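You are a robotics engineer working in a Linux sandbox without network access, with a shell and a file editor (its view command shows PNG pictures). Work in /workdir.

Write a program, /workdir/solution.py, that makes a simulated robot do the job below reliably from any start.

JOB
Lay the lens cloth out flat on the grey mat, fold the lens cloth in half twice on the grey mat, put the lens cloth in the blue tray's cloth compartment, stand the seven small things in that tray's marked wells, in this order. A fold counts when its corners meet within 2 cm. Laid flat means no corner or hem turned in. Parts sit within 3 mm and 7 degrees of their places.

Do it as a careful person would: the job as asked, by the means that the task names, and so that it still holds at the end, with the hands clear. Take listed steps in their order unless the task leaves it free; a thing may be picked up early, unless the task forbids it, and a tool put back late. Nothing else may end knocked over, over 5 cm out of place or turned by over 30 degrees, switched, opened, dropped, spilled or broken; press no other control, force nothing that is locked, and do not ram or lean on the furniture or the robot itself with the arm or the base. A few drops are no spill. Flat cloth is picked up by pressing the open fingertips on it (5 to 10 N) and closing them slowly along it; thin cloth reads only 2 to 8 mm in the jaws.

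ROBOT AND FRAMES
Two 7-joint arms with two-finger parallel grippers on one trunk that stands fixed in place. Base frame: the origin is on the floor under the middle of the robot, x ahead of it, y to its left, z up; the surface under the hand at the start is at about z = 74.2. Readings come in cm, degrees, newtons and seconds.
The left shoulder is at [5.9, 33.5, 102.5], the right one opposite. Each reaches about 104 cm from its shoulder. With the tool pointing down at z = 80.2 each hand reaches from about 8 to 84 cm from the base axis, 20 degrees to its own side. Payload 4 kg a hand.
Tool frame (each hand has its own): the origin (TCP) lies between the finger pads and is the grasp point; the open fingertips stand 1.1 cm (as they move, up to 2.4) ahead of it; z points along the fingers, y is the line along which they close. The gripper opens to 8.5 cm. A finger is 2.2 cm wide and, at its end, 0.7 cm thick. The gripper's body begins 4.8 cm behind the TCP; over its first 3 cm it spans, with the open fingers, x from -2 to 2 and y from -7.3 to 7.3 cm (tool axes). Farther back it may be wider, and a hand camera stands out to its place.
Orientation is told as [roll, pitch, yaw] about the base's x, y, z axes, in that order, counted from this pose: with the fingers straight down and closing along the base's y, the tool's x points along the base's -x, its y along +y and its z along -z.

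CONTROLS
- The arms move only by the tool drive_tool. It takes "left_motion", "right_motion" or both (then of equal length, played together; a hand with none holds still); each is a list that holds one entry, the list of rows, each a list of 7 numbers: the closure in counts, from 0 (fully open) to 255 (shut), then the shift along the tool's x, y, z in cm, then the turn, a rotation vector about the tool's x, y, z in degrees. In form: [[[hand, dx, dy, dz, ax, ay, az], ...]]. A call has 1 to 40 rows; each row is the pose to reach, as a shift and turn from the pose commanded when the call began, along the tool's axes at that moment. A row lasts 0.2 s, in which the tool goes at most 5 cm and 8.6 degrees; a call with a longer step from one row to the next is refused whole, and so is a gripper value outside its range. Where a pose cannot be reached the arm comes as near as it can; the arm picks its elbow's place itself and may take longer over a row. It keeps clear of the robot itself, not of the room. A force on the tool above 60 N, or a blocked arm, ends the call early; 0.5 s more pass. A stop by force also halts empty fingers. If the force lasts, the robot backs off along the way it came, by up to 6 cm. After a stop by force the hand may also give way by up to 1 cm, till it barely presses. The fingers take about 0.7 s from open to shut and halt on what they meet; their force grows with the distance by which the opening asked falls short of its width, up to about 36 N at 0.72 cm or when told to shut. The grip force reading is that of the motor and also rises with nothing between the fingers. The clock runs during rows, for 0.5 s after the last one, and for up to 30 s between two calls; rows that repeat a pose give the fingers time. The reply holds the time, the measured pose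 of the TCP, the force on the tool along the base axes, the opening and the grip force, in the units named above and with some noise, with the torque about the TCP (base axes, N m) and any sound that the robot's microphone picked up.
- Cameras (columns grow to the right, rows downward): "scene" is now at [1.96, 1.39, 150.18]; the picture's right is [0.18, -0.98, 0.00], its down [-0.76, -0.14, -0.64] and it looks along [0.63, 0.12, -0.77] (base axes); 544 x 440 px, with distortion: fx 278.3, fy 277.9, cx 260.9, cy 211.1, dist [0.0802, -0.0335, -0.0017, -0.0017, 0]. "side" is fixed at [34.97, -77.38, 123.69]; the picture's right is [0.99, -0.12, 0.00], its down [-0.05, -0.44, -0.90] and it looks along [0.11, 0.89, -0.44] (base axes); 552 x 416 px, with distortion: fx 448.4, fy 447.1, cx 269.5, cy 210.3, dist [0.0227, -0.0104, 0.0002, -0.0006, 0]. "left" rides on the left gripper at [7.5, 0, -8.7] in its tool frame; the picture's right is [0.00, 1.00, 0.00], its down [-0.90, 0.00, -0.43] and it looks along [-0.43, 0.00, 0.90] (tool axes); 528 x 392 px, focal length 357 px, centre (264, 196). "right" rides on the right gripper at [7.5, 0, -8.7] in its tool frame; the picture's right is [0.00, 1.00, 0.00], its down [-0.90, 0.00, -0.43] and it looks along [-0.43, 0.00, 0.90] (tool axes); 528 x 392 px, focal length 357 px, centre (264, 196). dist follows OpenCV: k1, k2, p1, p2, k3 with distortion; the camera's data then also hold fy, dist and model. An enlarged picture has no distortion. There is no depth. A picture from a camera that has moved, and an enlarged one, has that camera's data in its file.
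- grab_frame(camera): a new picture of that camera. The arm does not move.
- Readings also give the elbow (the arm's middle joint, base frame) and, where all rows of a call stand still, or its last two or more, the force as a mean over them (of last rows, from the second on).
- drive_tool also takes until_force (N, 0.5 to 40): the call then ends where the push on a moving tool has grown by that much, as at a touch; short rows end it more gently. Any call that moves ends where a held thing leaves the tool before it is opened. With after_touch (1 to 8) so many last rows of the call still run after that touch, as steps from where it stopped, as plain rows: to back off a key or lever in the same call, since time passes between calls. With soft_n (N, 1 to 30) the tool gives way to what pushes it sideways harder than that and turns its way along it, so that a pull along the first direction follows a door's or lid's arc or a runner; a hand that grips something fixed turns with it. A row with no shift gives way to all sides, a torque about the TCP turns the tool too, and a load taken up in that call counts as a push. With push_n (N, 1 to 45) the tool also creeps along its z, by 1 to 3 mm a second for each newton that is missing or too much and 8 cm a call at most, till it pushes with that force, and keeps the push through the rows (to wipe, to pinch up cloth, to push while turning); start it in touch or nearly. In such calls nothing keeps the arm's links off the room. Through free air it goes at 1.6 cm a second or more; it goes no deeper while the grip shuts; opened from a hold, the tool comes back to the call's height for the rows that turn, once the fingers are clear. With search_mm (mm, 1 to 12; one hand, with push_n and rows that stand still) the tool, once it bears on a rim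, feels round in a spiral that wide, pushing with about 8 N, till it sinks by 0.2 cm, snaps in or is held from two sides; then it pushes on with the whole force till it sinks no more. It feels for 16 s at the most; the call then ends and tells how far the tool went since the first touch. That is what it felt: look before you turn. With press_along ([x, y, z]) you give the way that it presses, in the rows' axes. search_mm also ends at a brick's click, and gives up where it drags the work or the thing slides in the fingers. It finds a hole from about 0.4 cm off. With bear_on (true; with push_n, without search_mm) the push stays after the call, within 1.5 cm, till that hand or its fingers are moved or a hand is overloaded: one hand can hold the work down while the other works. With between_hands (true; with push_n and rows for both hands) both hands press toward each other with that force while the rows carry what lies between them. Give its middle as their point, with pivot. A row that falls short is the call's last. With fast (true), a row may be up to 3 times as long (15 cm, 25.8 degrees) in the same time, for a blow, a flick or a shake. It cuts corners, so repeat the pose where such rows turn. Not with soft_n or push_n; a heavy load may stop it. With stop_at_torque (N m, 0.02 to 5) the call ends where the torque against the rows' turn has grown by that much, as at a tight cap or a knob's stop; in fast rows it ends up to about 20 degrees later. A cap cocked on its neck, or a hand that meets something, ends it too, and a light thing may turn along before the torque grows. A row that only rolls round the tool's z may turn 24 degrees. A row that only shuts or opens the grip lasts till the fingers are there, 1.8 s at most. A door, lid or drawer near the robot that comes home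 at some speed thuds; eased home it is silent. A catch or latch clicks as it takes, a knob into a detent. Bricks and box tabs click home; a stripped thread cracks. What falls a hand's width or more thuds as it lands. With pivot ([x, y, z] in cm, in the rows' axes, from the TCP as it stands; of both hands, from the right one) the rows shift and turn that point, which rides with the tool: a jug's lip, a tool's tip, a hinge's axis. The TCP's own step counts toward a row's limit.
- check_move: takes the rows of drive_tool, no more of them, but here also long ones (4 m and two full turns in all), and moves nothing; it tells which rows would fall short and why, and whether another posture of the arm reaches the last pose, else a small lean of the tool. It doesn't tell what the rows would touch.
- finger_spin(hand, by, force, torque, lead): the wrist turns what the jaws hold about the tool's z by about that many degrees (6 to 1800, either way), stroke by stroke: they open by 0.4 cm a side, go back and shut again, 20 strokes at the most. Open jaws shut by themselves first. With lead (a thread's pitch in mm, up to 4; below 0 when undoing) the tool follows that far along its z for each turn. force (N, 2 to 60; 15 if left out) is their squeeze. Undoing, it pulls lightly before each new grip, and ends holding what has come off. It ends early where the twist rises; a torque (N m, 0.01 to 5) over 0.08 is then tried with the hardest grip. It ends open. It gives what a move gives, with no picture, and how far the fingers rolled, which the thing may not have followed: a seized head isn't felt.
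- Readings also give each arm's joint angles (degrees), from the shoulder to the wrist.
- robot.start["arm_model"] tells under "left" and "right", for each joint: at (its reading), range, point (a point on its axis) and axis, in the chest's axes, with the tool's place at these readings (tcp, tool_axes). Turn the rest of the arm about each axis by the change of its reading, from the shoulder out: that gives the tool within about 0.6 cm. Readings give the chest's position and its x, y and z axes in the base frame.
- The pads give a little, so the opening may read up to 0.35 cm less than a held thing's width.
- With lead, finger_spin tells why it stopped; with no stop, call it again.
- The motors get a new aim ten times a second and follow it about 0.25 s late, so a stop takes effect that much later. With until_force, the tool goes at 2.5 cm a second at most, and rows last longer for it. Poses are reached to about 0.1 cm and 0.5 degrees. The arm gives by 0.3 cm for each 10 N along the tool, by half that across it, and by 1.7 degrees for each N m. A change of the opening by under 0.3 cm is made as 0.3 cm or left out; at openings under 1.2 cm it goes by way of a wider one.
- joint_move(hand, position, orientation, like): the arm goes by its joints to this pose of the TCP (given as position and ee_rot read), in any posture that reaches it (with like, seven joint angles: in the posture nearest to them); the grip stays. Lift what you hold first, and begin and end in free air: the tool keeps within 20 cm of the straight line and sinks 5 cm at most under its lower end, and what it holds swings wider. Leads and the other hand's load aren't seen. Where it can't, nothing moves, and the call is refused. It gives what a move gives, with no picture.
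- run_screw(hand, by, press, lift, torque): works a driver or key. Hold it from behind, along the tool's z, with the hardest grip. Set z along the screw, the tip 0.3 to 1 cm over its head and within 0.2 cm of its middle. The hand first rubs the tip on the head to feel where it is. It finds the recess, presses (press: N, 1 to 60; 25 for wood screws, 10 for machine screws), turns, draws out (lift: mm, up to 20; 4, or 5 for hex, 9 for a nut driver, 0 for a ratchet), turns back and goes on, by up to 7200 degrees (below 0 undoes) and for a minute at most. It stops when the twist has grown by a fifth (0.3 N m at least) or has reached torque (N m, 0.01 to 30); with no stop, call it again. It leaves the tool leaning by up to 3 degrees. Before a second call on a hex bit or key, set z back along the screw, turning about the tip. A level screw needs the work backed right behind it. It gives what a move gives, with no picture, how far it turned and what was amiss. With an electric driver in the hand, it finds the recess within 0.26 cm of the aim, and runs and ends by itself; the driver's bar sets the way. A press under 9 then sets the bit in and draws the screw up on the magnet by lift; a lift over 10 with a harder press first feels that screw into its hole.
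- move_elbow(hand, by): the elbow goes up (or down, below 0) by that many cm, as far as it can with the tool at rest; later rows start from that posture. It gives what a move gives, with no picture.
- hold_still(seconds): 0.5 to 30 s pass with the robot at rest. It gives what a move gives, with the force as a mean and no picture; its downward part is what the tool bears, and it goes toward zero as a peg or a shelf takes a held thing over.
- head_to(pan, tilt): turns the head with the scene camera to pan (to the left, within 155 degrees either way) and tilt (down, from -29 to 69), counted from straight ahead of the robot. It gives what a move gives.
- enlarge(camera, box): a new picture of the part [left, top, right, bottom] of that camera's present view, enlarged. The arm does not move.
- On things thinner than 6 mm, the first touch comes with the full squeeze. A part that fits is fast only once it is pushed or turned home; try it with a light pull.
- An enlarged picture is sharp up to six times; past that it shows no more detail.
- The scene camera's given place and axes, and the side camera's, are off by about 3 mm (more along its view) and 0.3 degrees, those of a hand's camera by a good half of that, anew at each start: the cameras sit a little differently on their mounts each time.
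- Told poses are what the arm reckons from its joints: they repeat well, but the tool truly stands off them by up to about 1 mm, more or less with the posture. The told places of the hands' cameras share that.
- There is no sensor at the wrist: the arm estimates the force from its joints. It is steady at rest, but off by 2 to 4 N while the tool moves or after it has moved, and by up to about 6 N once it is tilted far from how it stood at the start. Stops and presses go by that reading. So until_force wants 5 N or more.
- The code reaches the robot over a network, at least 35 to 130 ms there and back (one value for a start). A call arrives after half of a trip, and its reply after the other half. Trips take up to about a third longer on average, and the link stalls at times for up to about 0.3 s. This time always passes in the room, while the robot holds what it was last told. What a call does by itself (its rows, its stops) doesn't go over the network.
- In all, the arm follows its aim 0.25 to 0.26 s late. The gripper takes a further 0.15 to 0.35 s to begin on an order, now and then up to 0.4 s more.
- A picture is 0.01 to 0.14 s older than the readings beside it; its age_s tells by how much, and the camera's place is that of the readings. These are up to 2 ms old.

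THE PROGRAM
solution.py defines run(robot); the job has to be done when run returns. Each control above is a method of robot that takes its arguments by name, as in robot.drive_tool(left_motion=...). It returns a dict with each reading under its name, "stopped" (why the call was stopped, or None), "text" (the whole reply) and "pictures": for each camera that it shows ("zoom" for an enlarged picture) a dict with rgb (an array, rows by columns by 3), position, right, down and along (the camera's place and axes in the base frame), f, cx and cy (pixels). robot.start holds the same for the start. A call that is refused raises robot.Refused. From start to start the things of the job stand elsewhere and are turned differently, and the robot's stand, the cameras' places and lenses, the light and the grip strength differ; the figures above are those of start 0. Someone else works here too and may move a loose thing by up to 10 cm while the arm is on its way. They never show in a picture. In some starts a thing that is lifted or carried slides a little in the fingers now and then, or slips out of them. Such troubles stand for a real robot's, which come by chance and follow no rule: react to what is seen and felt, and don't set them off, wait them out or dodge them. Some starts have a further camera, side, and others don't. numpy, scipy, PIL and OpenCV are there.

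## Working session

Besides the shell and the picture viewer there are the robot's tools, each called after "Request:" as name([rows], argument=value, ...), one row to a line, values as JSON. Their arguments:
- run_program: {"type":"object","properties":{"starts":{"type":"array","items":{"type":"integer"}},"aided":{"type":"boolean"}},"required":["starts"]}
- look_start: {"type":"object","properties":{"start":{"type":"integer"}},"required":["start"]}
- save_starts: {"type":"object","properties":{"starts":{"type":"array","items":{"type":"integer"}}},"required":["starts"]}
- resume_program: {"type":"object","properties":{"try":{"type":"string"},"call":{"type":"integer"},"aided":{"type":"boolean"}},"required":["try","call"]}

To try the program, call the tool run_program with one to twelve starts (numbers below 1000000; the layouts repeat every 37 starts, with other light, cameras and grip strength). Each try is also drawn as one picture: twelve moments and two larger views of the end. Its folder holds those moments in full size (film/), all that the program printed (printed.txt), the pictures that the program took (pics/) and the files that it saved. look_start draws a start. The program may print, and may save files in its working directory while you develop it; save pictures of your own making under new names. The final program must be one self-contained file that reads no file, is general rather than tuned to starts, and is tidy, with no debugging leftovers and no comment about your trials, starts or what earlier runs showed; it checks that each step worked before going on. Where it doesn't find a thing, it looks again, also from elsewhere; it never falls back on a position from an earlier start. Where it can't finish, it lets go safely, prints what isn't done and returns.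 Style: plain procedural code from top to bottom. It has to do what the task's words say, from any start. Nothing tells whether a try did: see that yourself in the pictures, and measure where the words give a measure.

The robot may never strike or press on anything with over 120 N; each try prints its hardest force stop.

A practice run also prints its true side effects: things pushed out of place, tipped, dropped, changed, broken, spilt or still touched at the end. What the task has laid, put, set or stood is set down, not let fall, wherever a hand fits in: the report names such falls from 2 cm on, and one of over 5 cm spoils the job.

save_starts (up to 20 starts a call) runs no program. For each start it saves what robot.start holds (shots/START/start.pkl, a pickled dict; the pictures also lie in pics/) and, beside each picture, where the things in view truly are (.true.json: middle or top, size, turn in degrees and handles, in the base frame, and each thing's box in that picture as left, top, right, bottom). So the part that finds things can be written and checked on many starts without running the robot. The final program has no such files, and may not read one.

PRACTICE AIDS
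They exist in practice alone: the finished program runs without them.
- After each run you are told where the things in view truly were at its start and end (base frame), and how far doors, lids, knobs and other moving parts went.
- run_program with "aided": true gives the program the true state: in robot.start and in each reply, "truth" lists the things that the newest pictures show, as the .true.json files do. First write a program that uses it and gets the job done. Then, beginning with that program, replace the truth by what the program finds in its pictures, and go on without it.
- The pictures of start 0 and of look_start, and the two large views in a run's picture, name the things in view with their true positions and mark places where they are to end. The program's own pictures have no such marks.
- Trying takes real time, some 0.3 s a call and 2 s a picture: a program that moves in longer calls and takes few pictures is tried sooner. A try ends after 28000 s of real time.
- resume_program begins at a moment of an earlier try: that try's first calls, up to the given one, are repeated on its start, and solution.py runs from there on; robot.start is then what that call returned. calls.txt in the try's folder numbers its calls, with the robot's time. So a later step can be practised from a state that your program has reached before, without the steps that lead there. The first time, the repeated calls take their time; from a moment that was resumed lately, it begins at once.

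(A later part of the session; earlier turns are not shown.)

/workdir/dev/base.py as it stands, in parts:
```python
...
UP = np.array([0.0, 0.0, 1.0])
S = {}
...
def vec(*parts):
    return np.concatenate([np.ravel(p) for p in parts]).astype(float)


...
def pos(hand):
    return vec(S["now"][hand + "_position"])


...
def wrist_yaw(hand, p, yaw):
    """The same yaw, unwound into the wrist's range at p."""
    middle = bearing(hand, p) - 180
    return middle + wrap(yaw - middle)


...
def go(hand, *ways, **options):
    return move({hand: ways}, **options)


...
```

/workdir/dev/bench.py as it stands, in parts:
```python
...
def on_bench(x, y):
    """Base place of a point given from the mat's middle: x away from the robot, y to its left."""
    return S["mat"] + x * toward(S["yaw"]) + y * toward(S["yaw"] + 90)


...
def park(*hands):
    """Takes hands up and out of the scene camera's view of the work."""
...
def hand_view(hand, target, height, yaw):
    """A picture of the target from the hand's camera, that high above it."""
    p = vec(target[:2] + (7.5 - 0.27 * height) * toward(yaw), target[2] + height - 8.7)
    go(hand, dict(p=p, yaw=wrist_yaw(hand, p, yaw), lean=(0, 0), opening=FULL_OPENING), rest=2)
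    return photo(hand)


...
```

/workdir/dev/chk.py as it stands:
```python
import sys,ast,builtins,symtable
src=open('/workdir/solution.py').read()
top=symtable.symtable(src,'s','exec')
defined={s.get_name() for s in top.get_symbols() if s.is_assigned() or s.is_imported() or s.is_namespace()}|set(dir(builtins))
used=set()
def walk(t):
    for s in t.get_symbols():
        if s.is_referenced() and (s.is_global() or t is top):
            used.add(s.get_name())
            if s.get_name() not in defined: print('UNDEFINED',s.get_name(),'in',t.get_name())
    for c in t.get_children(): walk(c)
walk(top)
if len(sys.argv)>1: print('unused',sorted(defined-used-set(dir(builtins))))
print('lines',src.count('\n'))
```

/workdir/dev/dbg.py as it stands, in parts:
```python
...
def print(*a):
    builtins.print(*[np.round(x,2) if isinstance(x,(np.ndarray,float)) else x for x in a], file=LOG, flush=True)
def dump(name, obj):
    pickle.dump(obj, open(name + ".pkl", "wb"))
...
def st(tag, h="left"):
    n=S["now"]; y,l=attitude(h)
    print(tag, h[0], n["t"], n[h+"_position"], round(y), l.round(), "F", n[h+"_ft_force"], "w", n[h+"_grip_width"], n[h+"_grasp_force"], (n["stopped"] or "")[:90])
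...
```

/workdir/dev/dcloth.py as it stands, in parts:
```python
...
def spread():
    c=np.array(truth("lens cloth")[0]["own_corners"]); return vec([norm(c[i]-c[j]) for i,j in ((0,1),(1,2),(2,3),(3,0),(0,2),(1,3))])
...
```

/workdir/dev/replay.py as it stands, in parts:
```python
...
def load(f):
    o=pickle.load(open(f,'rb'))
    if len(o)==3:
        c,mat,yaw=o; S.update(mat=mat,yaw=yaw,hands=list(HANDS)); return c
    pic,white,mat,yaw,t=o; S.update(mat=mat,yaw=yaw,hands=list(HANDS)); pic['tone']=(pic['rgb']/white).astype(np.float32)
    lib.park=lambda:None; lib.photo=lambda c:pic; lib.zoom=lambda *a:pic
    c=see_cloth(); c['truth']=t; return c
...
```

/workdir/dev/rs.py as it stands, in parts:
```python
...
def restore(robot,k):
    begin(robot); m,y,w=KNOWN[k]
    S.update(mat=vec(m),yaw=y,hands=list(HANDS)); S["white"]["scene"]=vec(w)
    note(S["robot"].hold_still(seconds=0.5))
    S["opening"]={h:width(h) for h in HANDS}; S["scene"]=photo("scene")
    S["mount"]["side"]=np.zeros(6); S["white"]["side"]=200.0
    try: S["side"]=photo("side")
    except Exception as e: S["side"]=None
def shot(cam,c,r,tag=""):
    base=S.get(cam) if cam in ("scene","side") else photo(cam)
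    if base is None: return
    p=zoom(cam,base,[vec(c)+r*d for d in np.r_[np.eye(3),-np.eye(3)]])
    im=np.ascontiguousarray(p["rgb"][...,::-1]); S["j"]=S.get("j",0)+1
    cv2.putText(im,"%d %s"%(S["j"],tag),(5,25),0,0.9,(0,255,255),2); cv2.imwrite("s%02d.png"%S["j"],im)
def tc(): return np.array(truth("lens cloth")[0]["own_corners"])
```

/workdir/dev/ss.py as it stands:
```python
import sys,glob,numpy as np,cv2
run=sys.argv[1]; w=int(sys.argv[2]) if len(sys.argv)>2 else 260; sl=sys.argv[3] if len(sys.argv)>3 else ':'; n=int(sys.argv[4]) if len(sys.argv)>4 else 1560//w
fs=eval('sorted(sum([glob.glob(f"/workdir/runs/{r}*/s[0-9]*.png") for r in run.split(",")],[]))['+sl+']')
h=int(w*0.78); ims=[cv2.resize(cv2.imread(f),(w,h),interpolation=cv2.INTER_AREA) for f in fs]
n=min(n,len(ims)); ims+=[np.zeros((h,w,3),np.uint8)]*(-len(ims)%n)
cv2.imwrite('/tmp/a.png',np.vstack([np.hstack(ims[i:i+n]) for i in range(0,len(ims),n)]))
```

```bash
cd /workdir; cat dev/cloth.py
```

```text
# ---------------------------------------------------------------- the cloth: seeing it

def see_cloth():
    """The cloth from above: a mask, its points, its outline and its share of the open size; None if unseen."""
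    park()
    for aim in ((0, 8), (0, 40), (0, -30), (0, 8)):
        S["scene"] = photo("scene")
        grid = level_grid(on_bench(5, 0), 65, MAT_TOP, 0.5)
        mask = largest(sample(S["scene"], pinkness(S["scene"]), grid) > 0.5)
        if mask.sum() > 200:
            break
        turn_head(on_bench(*aim))
    else:
        return None
    low, high = grid[mask].min(0), grid[mask].max(0)
    grid = level_grid((low + high) / 2, max(high - low) / 2 + 4, MAT_TOP + 0.2, CELL)
    pic = zoom("scene", S["scene"], [vec(x, y, MAT_TOP) for x in (low[0] - 3, high[0] + 3)
                                     for y in (low[1] - 3, high[1] + 3)])
    mask = ndimage.binary_fill_holes(largest(sample(pic, pinkness(pic), grid) > 0.5))
    edge = max(cv2.findContours(mask.astype(np.uint8), cv2.RETR_EXTERNAL, cv2.CHAIN_APPROX_NONE)[0], key=len)[:, 0]
    points = grid[mask][:, :2]
    return dict(pic=pic, mask=mask, grid=grid, points=points, outline=grid[edge[:, 1], edge[:, 0], :2],
                middle=points.mean(0), share=len(points) * CELL ** 2 / CLOTH_SIDE ** 2)


def cloth_tips(cloth):
    """Tips of the outline: their place, the direction into the cloth and their angle."""
    outline, points, tips = cloth["outline"], cloth["points"], []
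    near = [points[np.linalg.norm(points - p, axis=1) < 4.5] for p in outline]
    angles = np.array([len(n) for n in near]) * CELL ** 2 / (math.pi * 4.5 ** 2) * 360
    for k in np.argsort(angles):
        if angles[k] < 140 and all(norm(outline[k] - t["p"]) > 6 for t in tips):
            tips.append(dict(p=outline[k], inward=unit(near[k].mean(0) - outline[k]), angle=angles[k]))
    return tips


def frame_round(cloth):
    """The corners of the least rectangle round the cloth, keyed by their signs along the bench's x and y."""
    corners = cv2.boxPoints(cv2.minAreaRect(cloth["outline"].astype(np.float32))).astype(float)
    local = from_bench(corners)
    local -= local.mean(0)
    first = np.argmax(local.sum(1))
    order = np.argsort([(heading(q) - heading(local[first]) + 1) % 360 for q in local])
    return dict(zip(((1, 1), (-1, 1), (-1, -1), (1, -1)), corners[order]))


def corner_gaps(cloth):
    return {k: np.linalg.norm(cloth["outline"] - c, axis=1).min() for k, c in frame_round(cloth).items()}


def frame_size(cloth):
    c = frame_round(cloth)
    return vec(norm(c[1, 1] - c[-1, 1]), norm(c[1, 1] - c[1, -1]))


def is_flat(cloth):
    return cloth["share"] > 0.945 and min(frame_size(cloth)) > 29.1 and max(corner_gaps(cloth).values()) < 1.3


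# ---------------------------------------------------------------- the cloth: handling it

def press_height(opening, lean):
    """The TCP's height when the fingertips rest on the cloth."""
    a = math.radians(norm(lean))
    return MAT_TOP + 0.13 + tip_ahead(opening) * math.cos(a) + 1.0 * math.sin(a)


def plan_pinch(hand, xy, closing, partner=None, turn=0.0):
    """A pose to pinch at xy, closing as near to the given heading as reach and the things about allow."""
    p, plans = vec(xy, 76.5), []
    for off in (0, 15, -15, 30, -30, 45, -45, 60, -60, 75, -75, 90):
        for flip in (0, 180):
            yaw = wrist_yaw(hand, p, closing + off - 90 + flip)
            leans = [a * toward(yaw) for a in sorted(range(-40, 41, 2), key=abs)]
            lean = next((a for a in leans if not overreach(hand, p + 2 * UP, a)), None)
            if lean is None or abs(swing(hand, p, yaw)) > WRIST_SWING:
                continue
            cost = abs(off) + 1.5 * norm(lean) + max(abs(swing(hand, p, yaw + turn)) - 135, 0)
            cost += 200 * max(1 - gripper_gap(p, tool_axes(yaw, lean), PINCH_OPENING, obstacles()), 0)
            cost += 100 * max(-21.3 - from_bench(xy)[0], 0)
            if partner is not None and toward(yaw) @ unit(partner - xy) < -0.3:
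                cost += 30 + 10 * max(27 - norm(partner - xy), 0)
            plans.append(dict(xy=xy, yaw=yaw, lean=lean, cost=cost))
    return min(plans, key=lambda plan: plan["cost"], default=dict(cost=1e4))


def hover(plans, opening):
    """Brings the hands from above to just over their planned places."""
    move({h: [dict(p=vec(pos(h)[:2], max(pos(h)[2], 92))),
              dict(p=vec(plan["xy"], 92), yaw=plan["yaw"], lean=plan["lean"], opening=opening)]
          for h, plan in plans.items()})
    move({h: [dict(p=vec(plan["xy"], 78.5), lean=plan["lean"])] for h, plan in plans.items()}, rest=1)


def pinch(plans, opening=PINCH_OPENING):
    """Presses the open fingertips on the cloth, shuts them and lifts a little; tells which hands hold it."""
    hover(plans, opening)
    move({h: [dict(p=vec(plan["xy"], press_height(opening, plan["lean"]) + 0.1), step=1)] for h, plan in plans.items()})
    play({h: [(pos(h), axes(h), g) for g in (opening,) * 4 + (0,)] for h in plans}, push_n=8)
    move({h: [dict(p=pos(h) + 3 * UP, step=1.5)] for h in plans}, rest=2)
    return holding(plans)


def holding(hands):
    return [h for h in hands if width(h) > 0.06]


def let_go(hands):
    """Lowers the hands to the mat, opens them and lifts them clear."""
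    move({h: [dict(p=vec(pos(h)[:2], 77.5), step=2)] for h in hands})
    move({h: [dict(opening=4)] for h in hands}, rest=3)
    move({h: [dict(p=pos(h) + 10 * UP, step=3)] for h in hands})


def easy_yaw(hand, p, yaw):
    """The nearest yaw that the wrist can keep at p."""
    turned = swing(hand, p, yaw)
    return yaw - turned + np.clip(turned, -WRIST_SWING, WRIST_SWING)


def lay(ends, way, path):
    """Lays the hanging cloth down along way; path holds (distance short of each hand's end, height) pairs."""
    def stop(h, back, z):
        p = vec(ends[h] - back * way, z)
        return dict(p=p, step=2.5, lean=(0, 0), yaw=easy_yaw(h, p, attitude(h)[0]))

    move({h: [stop(h, *path[0])] for h in ends}, rest=3)
    move({h: [stop(h, *point) for point in path[1:]] for h in ends})
    let_go(ends)


def lay_with_one(hand):
    """Lifts the cloth right off the bench with one hand and draws it out slantwise over the mat."""
    here = from_bench(pos(hand))
    stops = [vec(on_bench(here[0] + 2, here[1] - 4 * np.sign(here[1])), 88), vec(on_bench(0.7 * here[0], 0), 106)]
    go(hand, *[dict(p=p, step=3, lean=(0, 0), yaw=easy_yaw(hand, p, attitude(hand)[0])) for p in stops])
    way = toward(S["yaw"] + 50)
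    lay({hand: S["mat"] + 17 * way}, way, ((42, 118), (40, 110), (31, 99), (19, 88), (8, 80), (0, 77.5)))
    return -way


def lay_with_two(plans, turn, way, end):
    """Lifts the cloth by two pinches, swings them square to the bench, stretches it and lays it down."""
    middle, line = (pos("left") + pos("right"))[:2] / 2, (pos("left") - pos("right"))[:2]
    span, across = norm(line) - 1, toward(S["yaw"] + 90)
    routes = {h: [] for h in HANDS}
    for t in np.linspace(0, 1, 6):
        for h in HANDS:
            xy = middle + t * (S["mat"] - middle) + SIDE[h] * span / 2 * toward(heading(line) + t * turn)
            p = vec(xy, 97 + 11 * min(2 * t, 1))
            routes[h].append(dict(p=p, step=3, lean=(0, 0), yaw=easy_yaw(h, p, plans[h]["yaw"] + t * turn)))
    move(routes, rest=2)
    if len(holding(HANDS)) == 2:
        move({h: [dict(p=vec(S["mat"] + SIDE[h] * min(span + 12, 35) / 2 * across, 108), step=0.5)] for h in HANDS},
             until_force=5)
        span = norm(pos("left") - pos("right")) - 0.6
    ends = {h: on_bench(way * end, SIDE[h] * min(span, 32) / 2) for h in HANDS}
    lay(ends, way * toward(S["yaw"]), ((38, 105), (36, 100), (27, 92), (16, 84), (7, 79), (0, 77.5)))
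    return -way * toward(S["yaw"])


def plan_press(hand, xy, partner, shift):
    """A pose to press shut fingertips on the cloth at xy and to draw them along by shift."""
    places = [vec(xy, 76.7), vec(xy + shift, 76.7)]

    def cost(yaw):
        gap = min(gripper_gap(p, tool_axes(yaw, lean_to_reach(hand, p)), 0, obstacles()) for p in places)
        turned = max(abs(swing(hand, p, yaw)) for p in places)
        return abs(wrap(yaw - heading(partner - xy))) + 200 * max(1 - gap, 0) + 9 * max(turned - 150, 0)

    yaw = min((wrist_yaw(hand, places[0], heading(partner - xy) + off) for off in range(-90, 91, 30)), key=cost)
    lean = max((lean_to_reach(hand, p + 2 * UP) for p in places), key=norm)
    return dict(xy=xy - 2.4 * np.radians(lean), yaw=yaw, lean=lean, shift=shift, cost=cost(yaw) + 2 * norm(lean))


def drag(spots, shifts):
    """Presses both hands' shut fingertips on the cloth and draws it along the mat."""
    options = [{h: plan_press(h, spots[k], spots[1 - k], shifts[k]) for k, h in enumerate(pair)}
               for pair in (HANDS, HANDS[::-1])]
    plans = min(options, key=lambda plans: sum(p["cost"] for p in plans.values()) + 30 * max(21 - arms_apart(plans), 0))
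    hover(plans, 0)
    for h in HANDS:
        go(h, dict(p=pos(h) - 4 * UP, step=0.5), until_force=5)
    move({h: [dict(p=pos(h) - 0.1 * UP), dict(p=pos(h) + vec(plan["shift"], -0.1), step=1)] for h, plan in plans.items()})
    move({h: [dict(p=pos(h) + 10 * UP)] for h in HANDS})


def drag_side(cloth, side, least):
    """Draws one side (a sign along the bench's x or y) outward to its place on the mat, and by least at any rate."""
    frame = frame_round(cloth)
    keys = [k for k in frame if np.dot(k, side) > 0]
    spots = [spot_inside(cloth, frame[k], 1.2) for k in keys]
    out = np.mean([from_bench(frame[k]) @ side for k in keys])
    reach = min(max(CLOTH_SIDE / 2, out + least), MAT_HALF + 2)
    goals = [on_bench(*(reach * vec(side) + (CLOTH_SIDE / 2 + 0.2) * (vec(k) - side))) for k in keys]
    shifts = [goal - frame[k] for k, goal in zip(keys, goals)]
    line = unit(spots[0] - spots[1])
    sideways = (shifts[0] + shifts[1]) / 2 @ line
    drag(spots, [s - (sideways - np.clip(sideways, -0.3 * least, 0.3 * least)) * line for s in shifts])


def spot_inside(cloth, corner, margin):
    """The point nearest to corner that lies that far inside the outline."""
    inner = cloth["grid"][ndimage.distance_transform_edt(cloth["mask"]) * CELL > margin][:, :2]
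    return inner[np.argmin(np.linalg.norm(inner - corner, axis=1))]


# ---------------------------------------------------------------- the cloth: laying it out flat

def plan_two(cloth, trailing, attempt):
    """The best two tips to take, one of them on the side that trailed: the ends of a hem if one shows."""
    tips, options = cloth_tips(cloth), []
    last = (cloth["outline"] @ trailing).max()
    for a in tips:
        for b in tips:
            line = a["p"] - b["p"]
            length, turn = norm(line), wrap(S["yaw"] + 90 - heading(line))
            behind = sorted(last - t["p"] @ trailing for t in (a, b))
            if length < 21 or abs(turn) > 68 or behind[0] > 5:
                continue
            body = left_of(unit(line)) * np.sign((cloth["middle"] - a["p"]) @ left_of(line))
            bulge = -((cloth["outline"] - a["p"]) @ body).min()
            hem = bulge < 3.5 and length < 33
            plans = {}
            for h, tip, other in (("left", a, b), ("right", b, a)):
                layered = cloth["share"] < 0.62 and tip["angle"] > 65 and length > 25 and hem
                xy = tip["p"] + ((5.2 if layered else 3.1) + (0, 0.6, -0.4)[attempt % 3]) * tip["inward"]
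                closing = heading(body) + (0 if hem else 45) + (0, 0, 90)[attempt % 3]
                plans[h] = plan_pinch(h, xy, closing, other["p"], turn)
            cost = sum(plan["cost"] for plan in plans.values()) / 8
            if cost > 30 or arms_apart(plans) < 16 or norm(plans["left"]["xy"] - plans["right"]["xy"]) < 16:
                continue
            cost += (a["angle"] + b["angle"]) / 20 + behind[1] / 2 + (abs(length - 30) - 20 if hem else 30 - length)
            way = -1 if hem and toward(heading(body) + turn) @ toward(S["yaw"]) > 0 else 1
            options.append(dict(plans=plans, turn=turn, way=way, end=18 if hem else 12, cost=cost))
    return min(options, key=lambda option: option["cost"], default=None)


def plan_one(cloth, pull, attempt):
    """A hand and a pinch near the end of the cloth that lies farthest along pull."""
    options = []
    for tip in cloth_tips(cloth):
        for inset in (3.2, 4.5, 6.5):
            xy = tip["p"] + (inset + attempt % 3 * 0.6) * tip["inward"]
            for h in S["hands"]:
                plan = plan_pinch(h, xy, heading(tip["inward"]) + (45, -45, 90)[attempt % 3])
                cost = plan["cost"] / 8 + inset - (tip["p"] - cloth["middle"]) @ pull + tip["angle"] / 20
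                options.append((cost + norm(xy - SHOULDER[h][:2]) / 10, h, plan))
    return min(options, key=lambda option: option[0])[1:]


def smooth_out(cloth, trailing):
    """Draws a nearly open cloth to one side after the other, which rolls out what is tucked under."""
    side = vec(np.sign(trailing @ toward(S["yaw"])) or 1, 0)
    for _ in range(6):
        local = np.array([from_bench(c) for c in frame_round(cloth).values()])
        short = CLOTH_SIDE - 0.3 - frame_size(cloth)
        if is_flat(cloth):
            if abs(local).max() < MAT_HALF - 1.5:
                return cloth
            off = local.mean(0)
            side = -np.sign(off) * (abs(off) == abs(off).max())
        elif short[1] > max(short[0], 0.6) + 0.3:
            side = vec(0, -side[1] or -np.sign(local[:, 1].mean()))
        elif side[1]:
            side = vec(-np.sign(local[:, 0].mean()), 0)
        before = cloth["share"]
        drag_side(cloth, side, 2 * max(abs(side) @ short, 0) + 2.5)
        cloth = see_cloth()
        if cloth is None or cloth["share"] < min(before + 0.02, 0.9):
            break
        side = -side if side[0] else side
    return cloth


def lay_flat():
    """Works the cloth open until it lies flat and square on the mat; gives its last view, or None."""
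    trailing, misses = -toward(S["yaw"]), 0
    cloth = see_cloth()
    for _ in range(20):
        if cloth and cloth["share"] > 0.72 and max(frame_size(cloth)) < 32 and not misses:
            cloth = smooth_out(cloth, trailing)
        if cloth is None or is_flat(cloth):
            return cloth
        on_mat = abs(from_bench(cloth["middle"])[1]) < 15
        two = on_mat and (plan_two(cloth, trailing, misses) or cloth["share"] > 0.6 and plan_two(cloth, -trailing, misses))
        plans = two["plans"] if two else dict([plan_one(cloth, trailing if on_mat else unit(S["mat"] - cloth["middle"]), misses)])
        if len(pinch(plans)) < len(plans):
            misses += 1
            let_go(plans)
        else:
            misses = 0
            trailing = lay_with_two(plans, two["turn"], two["way"], two["end"]) if two else lay_with_one(*plans)
        cloth = see_cloth()
    return None
```

```bash
cd /workdir; cat dev/fold.py dev/e23.py dev/e26.py dev/dbg.py dev/dcloth.py dev/tobs.py dev/rs.py dev/mk.sh
```

```text
# ---------------------------------------------------------------- the cloth: folding it

def side_middle(frame, side):
    return np.mean([c for k, c in frame.items() if np.dot(k, side) > 0], axis=0)


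def fold_once(cloth):
    """Lifts the cloth by the middles of its side hems and lays it down doubled, with the fold nearest."""
    frame = frame_round(cloth)
    across = unit(side_middle(frame, (0, 1)) - side_middle(frame, (0, -1)))
    spots = {h: side_middle(frame, (0, SIDE[h])) - 2 * SIDE[h] * across for h in HANDS}
    plans = {h: plan_pinch(h, spots[h], heading(across) + 90, spots[OTHER[h]]) for h in HANDS}
    if len(pinch(plans)) < 2:
        let_go(HANDS)
        return False
    move({h: [dict(p=vec(spots[h], 91), step=2)] for h in HANDS})
    spine = np.clip(36 - norm(S["mat"]), -16, -7)
    ends = {h: on_bench(spine + 2.5, SIDE[h] * norm(spots[h] - spots[OTHER[h]]) / 2) for h in HANDS}
    lay(ends, -toward(S["yaw"]), ((19.5, 91), (17, 87.7), (11, 82.7), (6, 78.7), (0, 77.3)))
    return True


def fold_again(cloth):
    """Lifts the doubled cloth by the middles of its fold and its open edge and lays it down in four."""
    frame = frame_round(cloth)
    spine, edge = side_middle(frame, (-1, 0)), side_middle(frame, (1, 0))
    out = unit(edge - spine)
    far = "right" if S["mat"][1] < 0 else "left"
    near = OTHER[far]
    spots, leans = {near: spine + 1.3 * out, far: edge - 1.4 * out}, {near: 12 * out, far: -12 * out}
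    plans = {h: dict(xy=spots[h], lean=leans[h], yaw=wrist_yaw(h, spots[h], heading(leans[h]))) for h in HANDS}
    move({h: [dict(p=vec(spots[h] - leans[h] / 2, 96), yaw=plans[h]["yaw"], lean=leans[h], opening=6)] for h in HANDS})
    move({h: [dict(p=vec(spots[h], 78.5)), dict(p=vec(spots[h], press_height(6, leans[h]) + 0.1), step=1)] for h in HANDS})
    play({h: [(pos(h), axes(h), g) for g in (6, 6, 6, 6, 0)] for h in HANDS}, push_n=8)
    for shift, up, lean, up2, lean2 in ((0.5, 4, 0, 0.5, -25), (1, 10, -3, 5, -30), (0, 14, 12, 14, -12)):
        move({near: [dict(p=vec(spots[near] + shift * out, 76.85 + up), lean=lean * out, step=1.5)],
              far: [dict(p=vec(spots[far], 76.85 + up2), lean=lean2 * out, step=1.5)]}, rest=2)
    hung()
    way = -left_of(out)
    move({h: [dict(p=vec(spots[h] + s * way, 76.85 + z), step=1.5) for s, z in ((-10, 14), (-7, 11), (-1, 6), (3, 2), (8, 0.8))]
          for h in HANDS})
    move({h: [dict(opening=6)] for h in HANDS}, rest=4)
    move({h: [dict(p=pos(h) + vec(-leans[h] / 3, 10))] for h in HANDS})
def plough(h,edge,inward,op=6.8,out=0.7,tilt=4.0):
    xy=edge+(op/2-out)*inward; lean=tilt*inward
    yaw=min((wrist_yaw(h,vec(xy,77),heading(inward)+s) for s in (90,-90)),key=lambda y:abs(swing(h,vec(xy,77),y)))
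    go(h,dict(p=vec(pos(h)[:2],max(pos(h)[2],90))),dict(p=vec(xy,90),yaw=yaw,lean=lean,opening=op),dict(p=vec(xy,78)),dict(p=vec(xy,MAT_TOP+0.4+tip_ahead(op)),step=1))
    p,R=pos(h),axes(h)
    play({h:[(p,R,op)]*4+[(p+vec((op-g)/2*inward,0),R,g) for g in np.linspace(op,1.5,11)[1:]]+[(p+vec((op-1.5)/2*inward,0),R,0)]*3},push_n=8); st("plough",h)
def run(robot):
    restore(robot,3)
    c=tc()[:,:2]; edge=(c[0]+c[3])/2; out=unit(left_of(c[0]-c[3])); spine=edge-14.6*out
    far,near="right","left"; op=6
    yaw={h:wrist_yaw(h,edge,heading(out*SIDE[h])) for h in HANDS}
    lean0=0*out; inset=-0.25
    p=edge-5.0*out
    go(far,dict(p=vec(p,90),yaw=yaw[far],lean=lean0,opening=op),dict(p=vec(p,77.4)))
    go(far,dict(p=pos(far)-2*UP,step=0.5),until_force=5)
    go(far,dict(p=pos(far)-0.1*UP),dict(p=pos(far)+vec(-1.5*out,-0.1),step=0.5),rest=1)
    spots={near:spine+1.5*out,far:edge-inset*out}
    go(far,dict(p=pos(far)+2*UP),dict(p=vec(spots[far],78)),dict(p=vec(spots[far],press_height(op,lean0)+0.15),step=1),rest=1)
    play({far:[(pos(far),axes(far),g) for g in (op,op,op,op,0)]},push_n=8); st("pinch",far)
    go(far,dict(p=vec(spots[far]+1.0*out,80.5),lean=-12*out,step=1.5))
    go(near,dict(p=vec(spots[near]-6*out,96),yaw=yaw[near],lean=14*out,opening=5),dict(p=vec(spots[near],79)),dict(p=vec(spots[near],press_height(5,14*out)+0.2),step=1))
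    shot(near,vec(spots[near],75),7,"nose")
    play({near:[(pos(near),axes(near),g) for g in (5,5,5,5,0)]},push_n=8); st("pinch",near)
    dz={near:0,far:1}; spots[far]=spots[far]+0.5*out
    move({h:[dict(p=vec(spots[h],z+dz[h]),step=1.5) for z in (81,91.5)] for h in HANDS},rest=2); shot("side",vec(edge-7*out,82),12,"up"); print(tc().tolist()); st("up",near); st("up",far)
    way=-left_of(out)
    move({h:[dict(p=vec(spots[h]+s*way,z+dz[h]*(z>78)),step=2) for s,z in ((-15,91.5),(-12,89.8),(-4,86),(2,82),(6,78.7),(10,77.4))] for h in HANDS}); print(tc().tolist())
    shot("side",vec(edge-7*out+5*way,76),11,"laid"); print(tc().tolist())
    move({h:[dict(opening=4)] for h in HANDS},rest=3)
    move({h:[dict(p=pos(h)+vec(-SIDE[h]*4*out,10))] for h in HANDS})
    c=see_cloth(); shot("side",vec(c["middle"],75),11,"done"); shot("scene",vec(c["middle"],75),11,"done"); print(tc().tolist(),spread()); mark("PAD")
    h="right"; fr=frame_round(c); e=side_middle(fr,(0,-1)); inward=unit(side_middle(fr,(0,1))-e)
    plough(h,e,inward); shot("scene",vec(c["middle"],75),11,"plough"); print(tc().tolist(),spread())
    go(h,dict(p=pos(h)+vec(0,0,2),step=1),dict(p=pos(h)+vec(2*inward,8),step=1.5),dict(p=pos(h)+vec(3*inward,15),step=1.5),rest=2); shot("side",pos(h)-6*UP,11,"hang"); print(tc().tolist(),spread()); st("hang",h)
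    T=on_bench(-6.7,-32); w=-toward(S["yaw"]+90); y=attitude(h)[0]; y-=wrap(y-S["yaw"],180)
    go(h,*[dict(p=vec(T+s*w,z),yaw=y,lean=(0,0),step=2) for s,z in ((-14,91),(-9,87),(-3,82.5),(1,79),(2.5,77.8))])
    shot("scene",vec(T,76),13,"in")
    go(h,dict(opening=6),rest=3); go(h,dict(p=pos(h)+10*UP)); park(h)
    shot("scene",vec(T,76),13,"end"); shot("side",vec(T,76),13,"end"); print(tc().tolist(),spread())
def tips(h,tag): shot(h,pos(h)+1.0*axes(h)[:,2],4.5,tag)
def run(robot):
    restore(robot,3); c=see_cloth()
    h="right"; fr=frame_round(c); edge=side_middle(fr,(0,-1)); inward=unit(side_middle(fr,(0,1))-edge)
    edge=edge+1.0*toward(S["yaw"])
    near=c["outline"][abs((c["outline"]-edge)@left_of(inward))<1.2]; edge=edge+((near-edge)@inward).min()*inward
    op=5.6; out=0.7; tilt=9; a=math.radians(tilt)
    yaw=min((wrist_yaw(h,vec(edge,77),heading(inward)+s) for s in (90,-90)),key=lambda y:abs(swing(h,vec(edge,77),y)))
    R=tool_axes(yaw,tilt*inward); y=vec(inward*math.cos(a),math.sin(a))
    def tcp(s,z,g): return vec(edge+s*inward,MAT_TOP+z)+g/2*y-tip_ahead(g)*R[:,2]
    go(h,dict(p=tcp(-out,14,op),yaw=yaw,lean=tilt*inward,opening=op),dict(p=tcp(-out,1.0,op)))
    go(h,dict(p=pos(h)-2*UP,step=0.4),until_force=5); st("touch",h); tips(h,"touch"); z0=pos(h)[2]-tcp(-out,0,op)[2]; print("z0",z0)
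    def row(g): s=op-g; return (tcp(s-out,z0+max(s-2.5,0)*0.25,g),R,g)
    play({h:[row(g) for g in np.linspace(op,2.6,8)[1:]]+[row(2.6)]}); st("half",h); tips(h,"half"); print(tc().tolist())
    play({h:[row(g) for g in np.linspace(2.6,1.2,4)[1:]]+[row(1.0)[:2]+(0,)]*5}); st("shut",h); tips(h,"shut"); print(tc().tolist())
    T=on_bench(-6.7,-32); w=-toward(S["yaw"]+90); y=attitude(h)[0]; y-=wrap(y-S["yaw"],180)
    T=T+1.0*toward(S["yaw"])
    go(h,dict(p=vec(pos(h)[:2]+1*w,81),lean=-20*w,step=1.5),dict(p=vec(T-15*w,83.5),yaw=y,lean=-30*w,step=1.5),dict(p=vec(T-7*w,83.5),step=1.5)); shot("side",pos(h)-4*UP,11,"over"); shot("scene",pos(h)-4*UP,11,"over"); print(tc().tolist(),spread()); st("over",h)
    go(h,*[dict(p=vec(T+s*w,z),step=1.5) for s,z in ((0,81),(5.5,78.8))])
    shot("scene",vec(T,76),13,"in"); print(tc().tolist(),spread())
    go(h,dict(opening=2.5),rest=3); go(h,dict(p=pos(h)-4*axes(h)[:,2],step=1.5),dict(p=pos(h)+10*UP)); park(h)
    shot("scene",vec(T,76),13,"end"); shot("side",vec(T,76),13,"end"); print(tc().tolist(),spread())


import pickle, time, builtins
LOG=open("log.txt","w")
def print(*a):
    builtins.print(*[np.round(x,2) if isinstance(x,(np.ndarray,float)) else x for x in a], file=LOG, flush=True)
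def dump(name, obj):
    pickle.dump(obj, open(name + ".pkl", "wb"))
def truth(name):
    return [t for t in S.get("truth",{}).values() if t["name"] == name]
def st(tag, h="left"):
    n=S["now"]; y,l=attitude(h)
    print(tag, h[0], n["t"], n[h+"_position"], round(y), l.round(), "F", n[h+"_ft_force"], "w", n[h+"_grip_width"], n[h+"_grasp_force"], (n["stopped"] or "")[:90])
class Spy:
    def __init__(s, r): s.r=r; s.start=r.start; s.Refused=r.Refused; s.n=0; S["t0"]=time.time()
    def __getattr__(s, name):
        def call(**k):
            s.n+=1
            r=getattr(s.r,name)(**k)
            ts=r.get("truth") or []
            if ts and name in ("grab_frame","enlarge"):
                old={k:t for k,t in S.get("truth",{}).items() if t["name"] not in {u["name"] for u in ts}}
                S["truth"]={**old,**{(t["name"],i):t for i,t in enumerate(ts)}}
            extra=[x[:200] for x in r["text"].split("\n") if x and not x.startswith(("t:","left","right","chest","head","stopped"))]
            extra=[x for x in extra if not x.startswith("stops so far")]
            if name not in ("grab_frame","enlarge") and (extra or r.get("stopped")) and "as much as was asked" not in (r.get("stopped") or ""): print("    #%d"%s.n, name, (r.get("stopped") or "")[:110], *extra)
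            return r
        return call
_begin=begin
def begin(robot): _begin(Spy(robot))
def mark(*a): print("#%d t=%.0f rt=%.0f"%(S["robot"].n,S["now"]["t"],time.time()-S["t0"]),*a)
def corners():
    return np.array(truth("lens cloth")[0]["own_corners"])[:,:2]
def wait(s):
    return note(S["robot"].hold_still(seconds=s))
class Late(Exception): pass
CAP=1100
def late():
    if time.time()-S["t0"]>CAP: raise Late()
def wrapf(name, after):
    f=globals()[name]
    def g(*a,**k):
        r=f(*a,**k); after(r,*a,**k); return r
    globals()[name]=g
def _seen(c):
    if c is None: mark("no cloth"); return
    t=truth("lens cloth"); S["k"]=S.get("k",0)+1; S["last"]=c
    mark("see",S["k"],"share",c["share"],"size",frame_size(c),"gaps",vec(list(corner_gaps(c).values())),*((t[0]["lies_open"],np.round(from_bench(corners()),1).tolist()) if t else ()))
    g=level_grid(on_bench(0,3),33,MAT_TOP,0.2); S["im"]=sample(c["pic"],c["pic"]["rgb"],g)
    if t:
        for q in corners(): cv2.circle(S["im"],px(q),3,(0,255,0),1)
    cv2.putText(S["im"],"%d #%d %.2f"%(S["k"],S["robot"].n,c["share"]),(3,14),0,0.5,(255,255,0),1); save()
    dump("c%02d"%S["k"],({k:v for k,v in c["pic"].items() if k!="tone"},S["white"]["scene"],S["mat"],S["yaw"],t)); late()
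def px(q): return tuple(int(v) for v in ((on_bench(0,3)+33-q)/0.2)[::-1])
def save(): cv2.imwrite("v%02d.png"%S["k"],S["im"][...,::-1])
wrapf("see_cloth",_seen)
def _pinched(r,plans,*a,**k):
    for h,p in plans.items():
        d=toward(p["yaw"]+90)*2.7; cv2.line(S["im"],px(p["xy"]-d),px(p["xy"]+d),(0,255,255) if h=="left" else (255,255,0),2 if h in r else 1)
        print("   pinch",h,from_bench(p["xy"]),round(p["yaw"]),p["lean"],"cost",round(p.get("cost",0)),"w",width(h),"err",norm(pos(h)[:2]-p["xy"]))
    save()
wrapf("pinch",_pinched)
wrapf("lay_with_two",lambda r,p,*a:print("   two:",*a))
wrapf("drag",lambda r,c,s:print("   drag",from_bench(np.array(c)).round(1).tolist(),np.round(s,1).tolist()))
_lay=lay
def lay(hands,*a):
    print("   lay",[width(h) for h in hands],norm(pos("left")-pos("right"))); _lay(hands,*a)

def spread():
    c=np.array(truth("lens cloth")[0]["own_corners"]); return vec([norm(c[i]-c[j]) for i,j in ((0,1),(1,2),(2,3),(3,0),(0,2),(1,3))])
def hung():
    p=zoom("scene",S["scene"],[vec(pos(h)[:2]+d,z) for h in HANDS for z in (73,93) for d in (vec(0,8),vec(0,-8))])
    cv2.imwrite("h%02d.png"%S["k"],p["rgb"][...,::-1]); print("   hung",[width(h) for h in HANDS],truth("lens cloth")[0]["own_corners"])
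def obstacles():
    b=[]
    for t in S["truth"].values():
        if "foot_top_z" in t and t["size"][0]<5:
            r=t["size"][0]/2
            for z in np.arange(74+r,t["foot_top_z"][1]-r+0.6,1.0): b.append([*t["centre"][:2],z,r])
    b+=[[*on_bench(x,-22.4),76.6,0.8] for x in np.arange(-16.5,14,1.0)]
    return np.array(b)

KNOWN={3:((51.543,-5.463),0.024,(268.6,279.1,269.3)),28:((46.414,4.413),-0.136,(197.6,199.2,192.3))}
def restore(robot,k):
    begin(robot); m,y,w=KNOWN[k]
    S.update(mat=vec(m),yaw=y,hands=list(HANDS)); S["white"]["scene"]=vec(w)
    note(S["robot"].hold_still(seconds=0.5))
    S["opening"]={h:width(h) for h in HANDS}; S["scene"]=photo("scene")
    S["mount"]["side"]=np.zeros(6); S["white"]["side"]=200.0
    try: S["side"]=photo("side")
    except Exception as e: S["side"]=None
def shot(cam,c,r,tag=""):
    base=S.get(cam) if cam in ("scene","side") else photo(cam)
    if base is None: return
    p=zoom(cam,base,[vec(c)+r*d for d in np.r_[np.eye(3),-np.eye(3)]])
    im=np.ascontiguousarray(p["rgb"][...,::-1]); S["j"]=S.get("j",0)+1
    cv2.putText(im,"%d %s"%(S["j"],tag),(5,25),0,0.9,(0,255,255),2); cv2.imwrite("s%02d.png"%S["j"],im)
def tc(): return np.array(truth("lens cloth")[0]["own_corners"])
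cd /workdir; F=""; for f in "$@"; do F="$F dev/$f.py"; done; cat dev/base.py dev/cam.py dev/bench.py $F > solution.py; python3 dev/chk.py
```

```bash
cd /workdir; cat runs/035_start3/log.txt; tail -32 runs/035_start3/calls.txt | cut -c1-150; python3 dev/ss.py 035_start3 520 0:9 3; python3 - <<'E'
import json,glob
f=sorted(glob.glob('shots/3/pics/*scene*.true.json')+glob.glob('shots/3/*scene*.true.json'))
print(f)
d=json.load(open(f[0]))
for t in (d if isinstance(d,list) else d.get('things',d)):
    print(t)
E
```

```text
#6 t=286 rt=7 see 1 share 0.25 size [15.86 16.1 ] gaps [1.54 1.6  2.12 0.76] 0.26 [[0.4, 2.5], [0.4, 1.5], [0.5, 1.6], [-0.3, 3.0]]
touch r 291.4 [45.43, -16.51, 76.64] -184 [0. 9.] F [-0.3, 0.1, 0.1] w 5.63 0.0 stopped in row 4 (right hand): the force on the tool changed by as much as was asked; the 
z0 0.04
half r 293.9 [45.77, -15.22, 76.93] -184 [0. 9.] F [0.1, -1.4, -0.3] w 2.49 0.0 
[[51.8, -2.9, 74.3], [51.9, -4.0, 74.3], [51.9, -3.8, 76.1], [51.1, -2.4, 75.2]]
shut r 296.3 [45.8, -14.36, 77.41] -184 [1. 9.] F [-3.3, -1.8, 3.7] w 0.44 5.2 
[[51.8, -2.8, 74.3], [51.9, -4.0, 74.3], [51.9, -4.0, 75.9], [51.1, -2.2, 75.1]]
[[51.5, -19.2, 74.4], [51.5, -19.6, 74.3], [51.7, -21.3, 75.8], [50.8, -19.1, 74.9]] [0.41 2.28 2.54 0.87 2.53 1.05]
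over r 300.1 [45.79, -30.44, 83.29] -180 [-0. 30.] F [0.4, 2.5, 0.7] w 0.24 22.4 
[[51.5, -29.5, 74.6], [51.6, -29.4, 74.5], [52.0, -32.4, 76.3], [50.6, -29.3, 75.5]] [0.17 3.52 3.49 1.29 3.4  1.42]
[[51.5, -29.5, 74.6], [51.6, -29.4, 74.5], [52.0, -32.4, 76.4], [50.6, -29.3, 75.5]] [0.17 3.57 3.52 1.29 3.45 1.42]
120 274.3 s drive_tool
121 283.4 s drive_tool
122 283.5 s grab_frame
123 283.6 s enlarge
124 283.7 s enlarge
125 283.8 s enlarge
126 284.9 s hold_still
127 285.0 s grab_frame
128 285.1 s grab_frame
129 286.1 s drive_tool
130 286.2 s grab_frame
131 286.3 s enlarge
132 289.9 s drive_tool
133 291.4 s drive_tool
134 291.5 s grab_frame
135 291.6 s enlarge
136 293.9 s drive_tool
137 293.9 s grab_frame
138 294.0 s enlarge
139 296.3 s drive_tool
140 296.4 s grab_frame
141 296.5 s enlarge
142 300.1 s drive_tool
143 300.2 s enlarge
144 300.3 s enlarge
145 302.7 s drive_tool
146 302.8 s enlarge
147 304.6 s drive_tool
148 306.4 s drive_tool
149 309.8 s drive_tool
150 309.9 s enlarge
151 310.0 s enlarge
['shots/3/pics/000_scene.true.json']
{'name': 'lens cloth', 'centre': [67.0, 28.2, 75.9], 'corners': [[75.6, 16.6, 74.1], [66.9, 37.9, 74.2], [61.6, 38.6, 75.9], [72.5, 15.3, 75.7]], 'top_z': 80.4, 'own_corners': [[61.4, 36.9, 74.1], [68.5, 30.5, 74.1], [72.9, 15.4, 74.1], [63.7, 25.0, 76.2]], 'lies_open': 0.2, 'box': [138, 161, 210, 198]}
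{'name': 'grey mat', 'top': [51.5, -5.5, 74.2], 'size': [38.0, 38.0], 'yaw': -90.0}
{'name': "blue tray's cloth compartment", 'top': [44.8, -37.5, 74.4], 'size': [19.8, 19.4], 'yaw': -90.0}
{'name': 'air blower', 'centre': [49.9, 32.1, 79.2], 'size': [4.5, 4.5, 10.4], 'yaw': -85.0, 'tilt': 0, 'foot_top_z': [74.0, 84.4], 'box': [143, 205, 162, 229]}
{'name': 'lens fluid bottle', 'centre': [42.6, 27.9, 78.6], 'size': [3.3, 3.3, 9.2], 'yaw': -23.0, 'tilt': 0, 'foot_top_z': [74.0, 83.2], 'box': [153, 228, 170, 248]}
{'name': 'swab tube', 'centre': [37.2, 18.6, 78.5], 'size': [2.6, 2.6, 9.0], 'yaw': -102.0, 'tilt': 0, 'foot_top_z': [74.0, 83.0], 'box': [182, 240, 197, 261]}
{'name': 'pen torch', 'centre': [35.2, 23.0, 78.1], 'size': [2.0, 2.0, 8.2], 'yaw': -118.0, 'tilt': 0, 'foot_top_z': [74.0, 82.2], 'box': [166, 250, 180, 267]}
{'name': 'lens brush', 'centre': [44.2, 23.0, 78.4], 'size': [1.4, 1.4, 8.8], 'yaw': -74.0, 'tilt': 0, 'foot_top_z': [74.0, 82.8], 'box': [172, 223, 183, 240]}
{'name': 'cover glass box', 'centre': [48.1, 17.1, 76.5], 'size': [4.4, 1.8, 5.0], 'yaw': -14.0, 'tilt': 0, 'foot_top_z': [74.0, 79.0], 'box': [193, 213, 205, 233]}
{'name': 'cover glass box', 'centre': [37.0, 38.6, 76.5], 'size': [4.4, 1.8, 5.0], 'yaw': 97.0, 'tilt': 0, 'foot_top_z': [74.0, 79.0], 'box': [109, 251, 133, 266]}
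```

View /tmp/a.png

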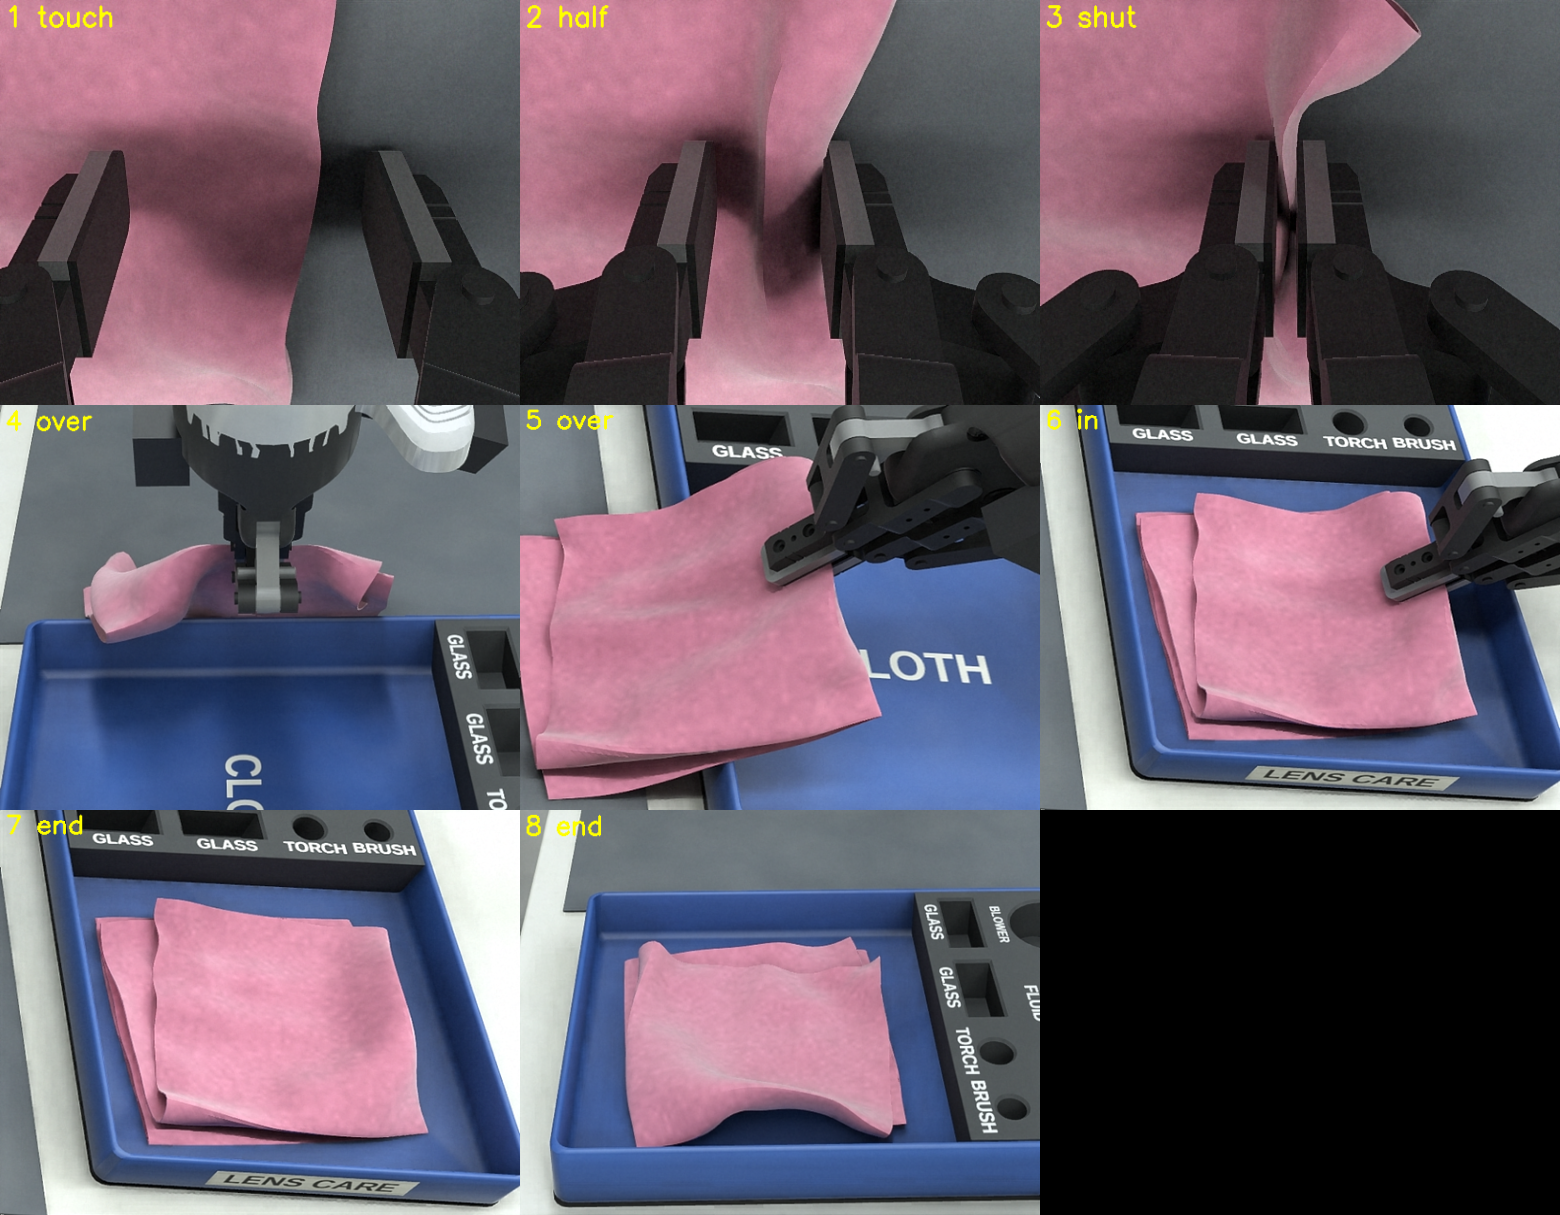

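```bash
cd /workdir; cat > dev/e27.py <<'E'
def look(tag,xy):
    h="right"
    for k,turn in enumerate((0,90)):
        p=hand_view(h,vec(xy,75),26,S["yaw"]-180+turn)
        dump("%s%d"%(tag,k),({k:v for k,v in p.items() if k!="tone"},tc()))
        shot(h,vec(xy,75),9,tag)
def run(robot):
    restore(robot,3); h="right"; T=on_bench(-6.7,-32)
    go(h,dict(p=vec(T,95)))
    look("a",T+vec(2,2)); c=tc(); print(c.tolist())
    p=c[2,:2]+vec(-3,-2.5); d=vec(0,2.6)
    go(h,dict(p=vec(p,84),opening=0,yaw=wrist_yaw(h,vec(p,80),-90)),dict(p=vec(p,78.2)),rest=1)
    go(h,dict(p=pos(h)-3*UP,step=0.5),until_force=5); st("touch",h)
    go(h,dict(p=pos(h)-0.0*UP),dict(p=pos(h)+vec(d,0),step=0.7),rest=1); st("drag",h)
    go(h,dict(p=pos(h)+10*UP)); look("b",T+vec(2,2)); print(tc().tolist(),spread())
    park(h); shot("scene",vec(T,76),13,"end"); shot("side",vec(T,76),13,"end"); print(tc().tolist(),spread())
E
sh dev/mk.sh cloth fold dbg dcloth tobs rs e27
```

```text
lines 935
```

Request:
resume_program(try="035_start3", call=149, aided=true)

```text
start 3: the program ran to its end; ended at 339 s after 27 calls; force stops 0; side effects: none; picture: runs/036_start3/film.png
truly, at the start (base frame, cm): lens cloth middle [67.0, 28.2, 75.9], its own corners [[61.4, 36.9, 74.1], [68.5, 30.5, 74.1], [72.9, 15.4, 74.1], [63.7, 25.0, 76.2]], 20% lying open; grey mat top [51.5, -5.5, 74.2], turned -90.0 degrees; blue tray's cloth compartment top [44.8, -37.5, 74.4], turned -90.0 degrees; air blower middle [49.9, 32.1, 79.2], turned -85.0 degrees; lens fluid bottle middle [42.6, 27.9, 78.6], turned -23.0 degrees; swab tube middle [37.2, 18.6, 78.5], turned -102.0 degrees; pen torch middle [35.2, 23.0, 78.1], turned -118.0 degrees; lens brush middle [44.2, 23.0, 78.4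], turned -74.0 degrees; cover glass box middle [48.1, 17.1, 76.5], turned -14.0 degrees; cover glass box middle [37.0, 38.6, 76.5], turned 97.0 degrees
truly, at the end (base frame, cm): lens cloth middle [44.9, -36.4, 74.8], its own corners [[51.5, -29.5, 74.6], [51.6, -29.4, 74.5], [51.9, -29.9, 76.3], [50.5, -28.1, 75.3]], 26% lying open; grey mat top [51.5, -5.5, 74.2], turned -90.0 degrees; blue tray's cloth compartment top [44.8, -37.5, 74.4], turned -90.0 degrees; air blower middle [49.9, 32.1, 79.2], turned -85.0 degrees; lens fluid bottle middle [42.6, 27.9, 78.6], turned -23.0 degrees; swab tube middle [37.2, 18.6, 78.5], turned -102.0 degrees; pen torch middle [35.2, 23.0, 78.1], turned -118.0 degrees; lens brush middle [44.2, 23.0, 78.4], turned -74.0 degrees; cover glass box middle [48.1, 17.1, 76.5], turned -14.0 degrees; cover glass box middle [37.0, 38.6, 76.5], turned 97.0 degrees; lens care tray middle [50.0, -37.5, 75.7], turned -90.0 degrees
```

```bash
cd /workdir; cat runs/036_start3/log.txt; python3 dev/ss.py 036_start3 520 0:9 3
```

```text
[[51.5, -29.5, 74.6], [51.6, -29.4, 74.5], [52.0, -32.4, 76.4], [50.6, -29.3, 75.5]]
touch r 322.9 [48.98, -34.9, 77.06] -90 [0. 0.] F [-2.6, -1.7, 1.7] w 0.0 18.0 stopped in row 4 (right hand): the force on the tool changed by as much as was asked; the 
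drag r 324.7 [49.03, -32.36, 77.08] -90 [0. 0.] F [-0.5, -2.0, -0.8] w 0.0 18.0 
[[51.5, -29.5, 74.6], [51.6, -29.4, 74.5], [51.9, -29.9, 76.3], [50.5, -28.1, 75.3]] [0.17 1.89 2.49 1.86 1.79 1.88]
[[51.5, -29.5, 74.6], [51.6, -29.4, 74.5], [51.9, -29.9, 76.3], [50.5, -28.1, 75.3]] [0.17 1.89 2.49 1.86 1.79 1.88]
```

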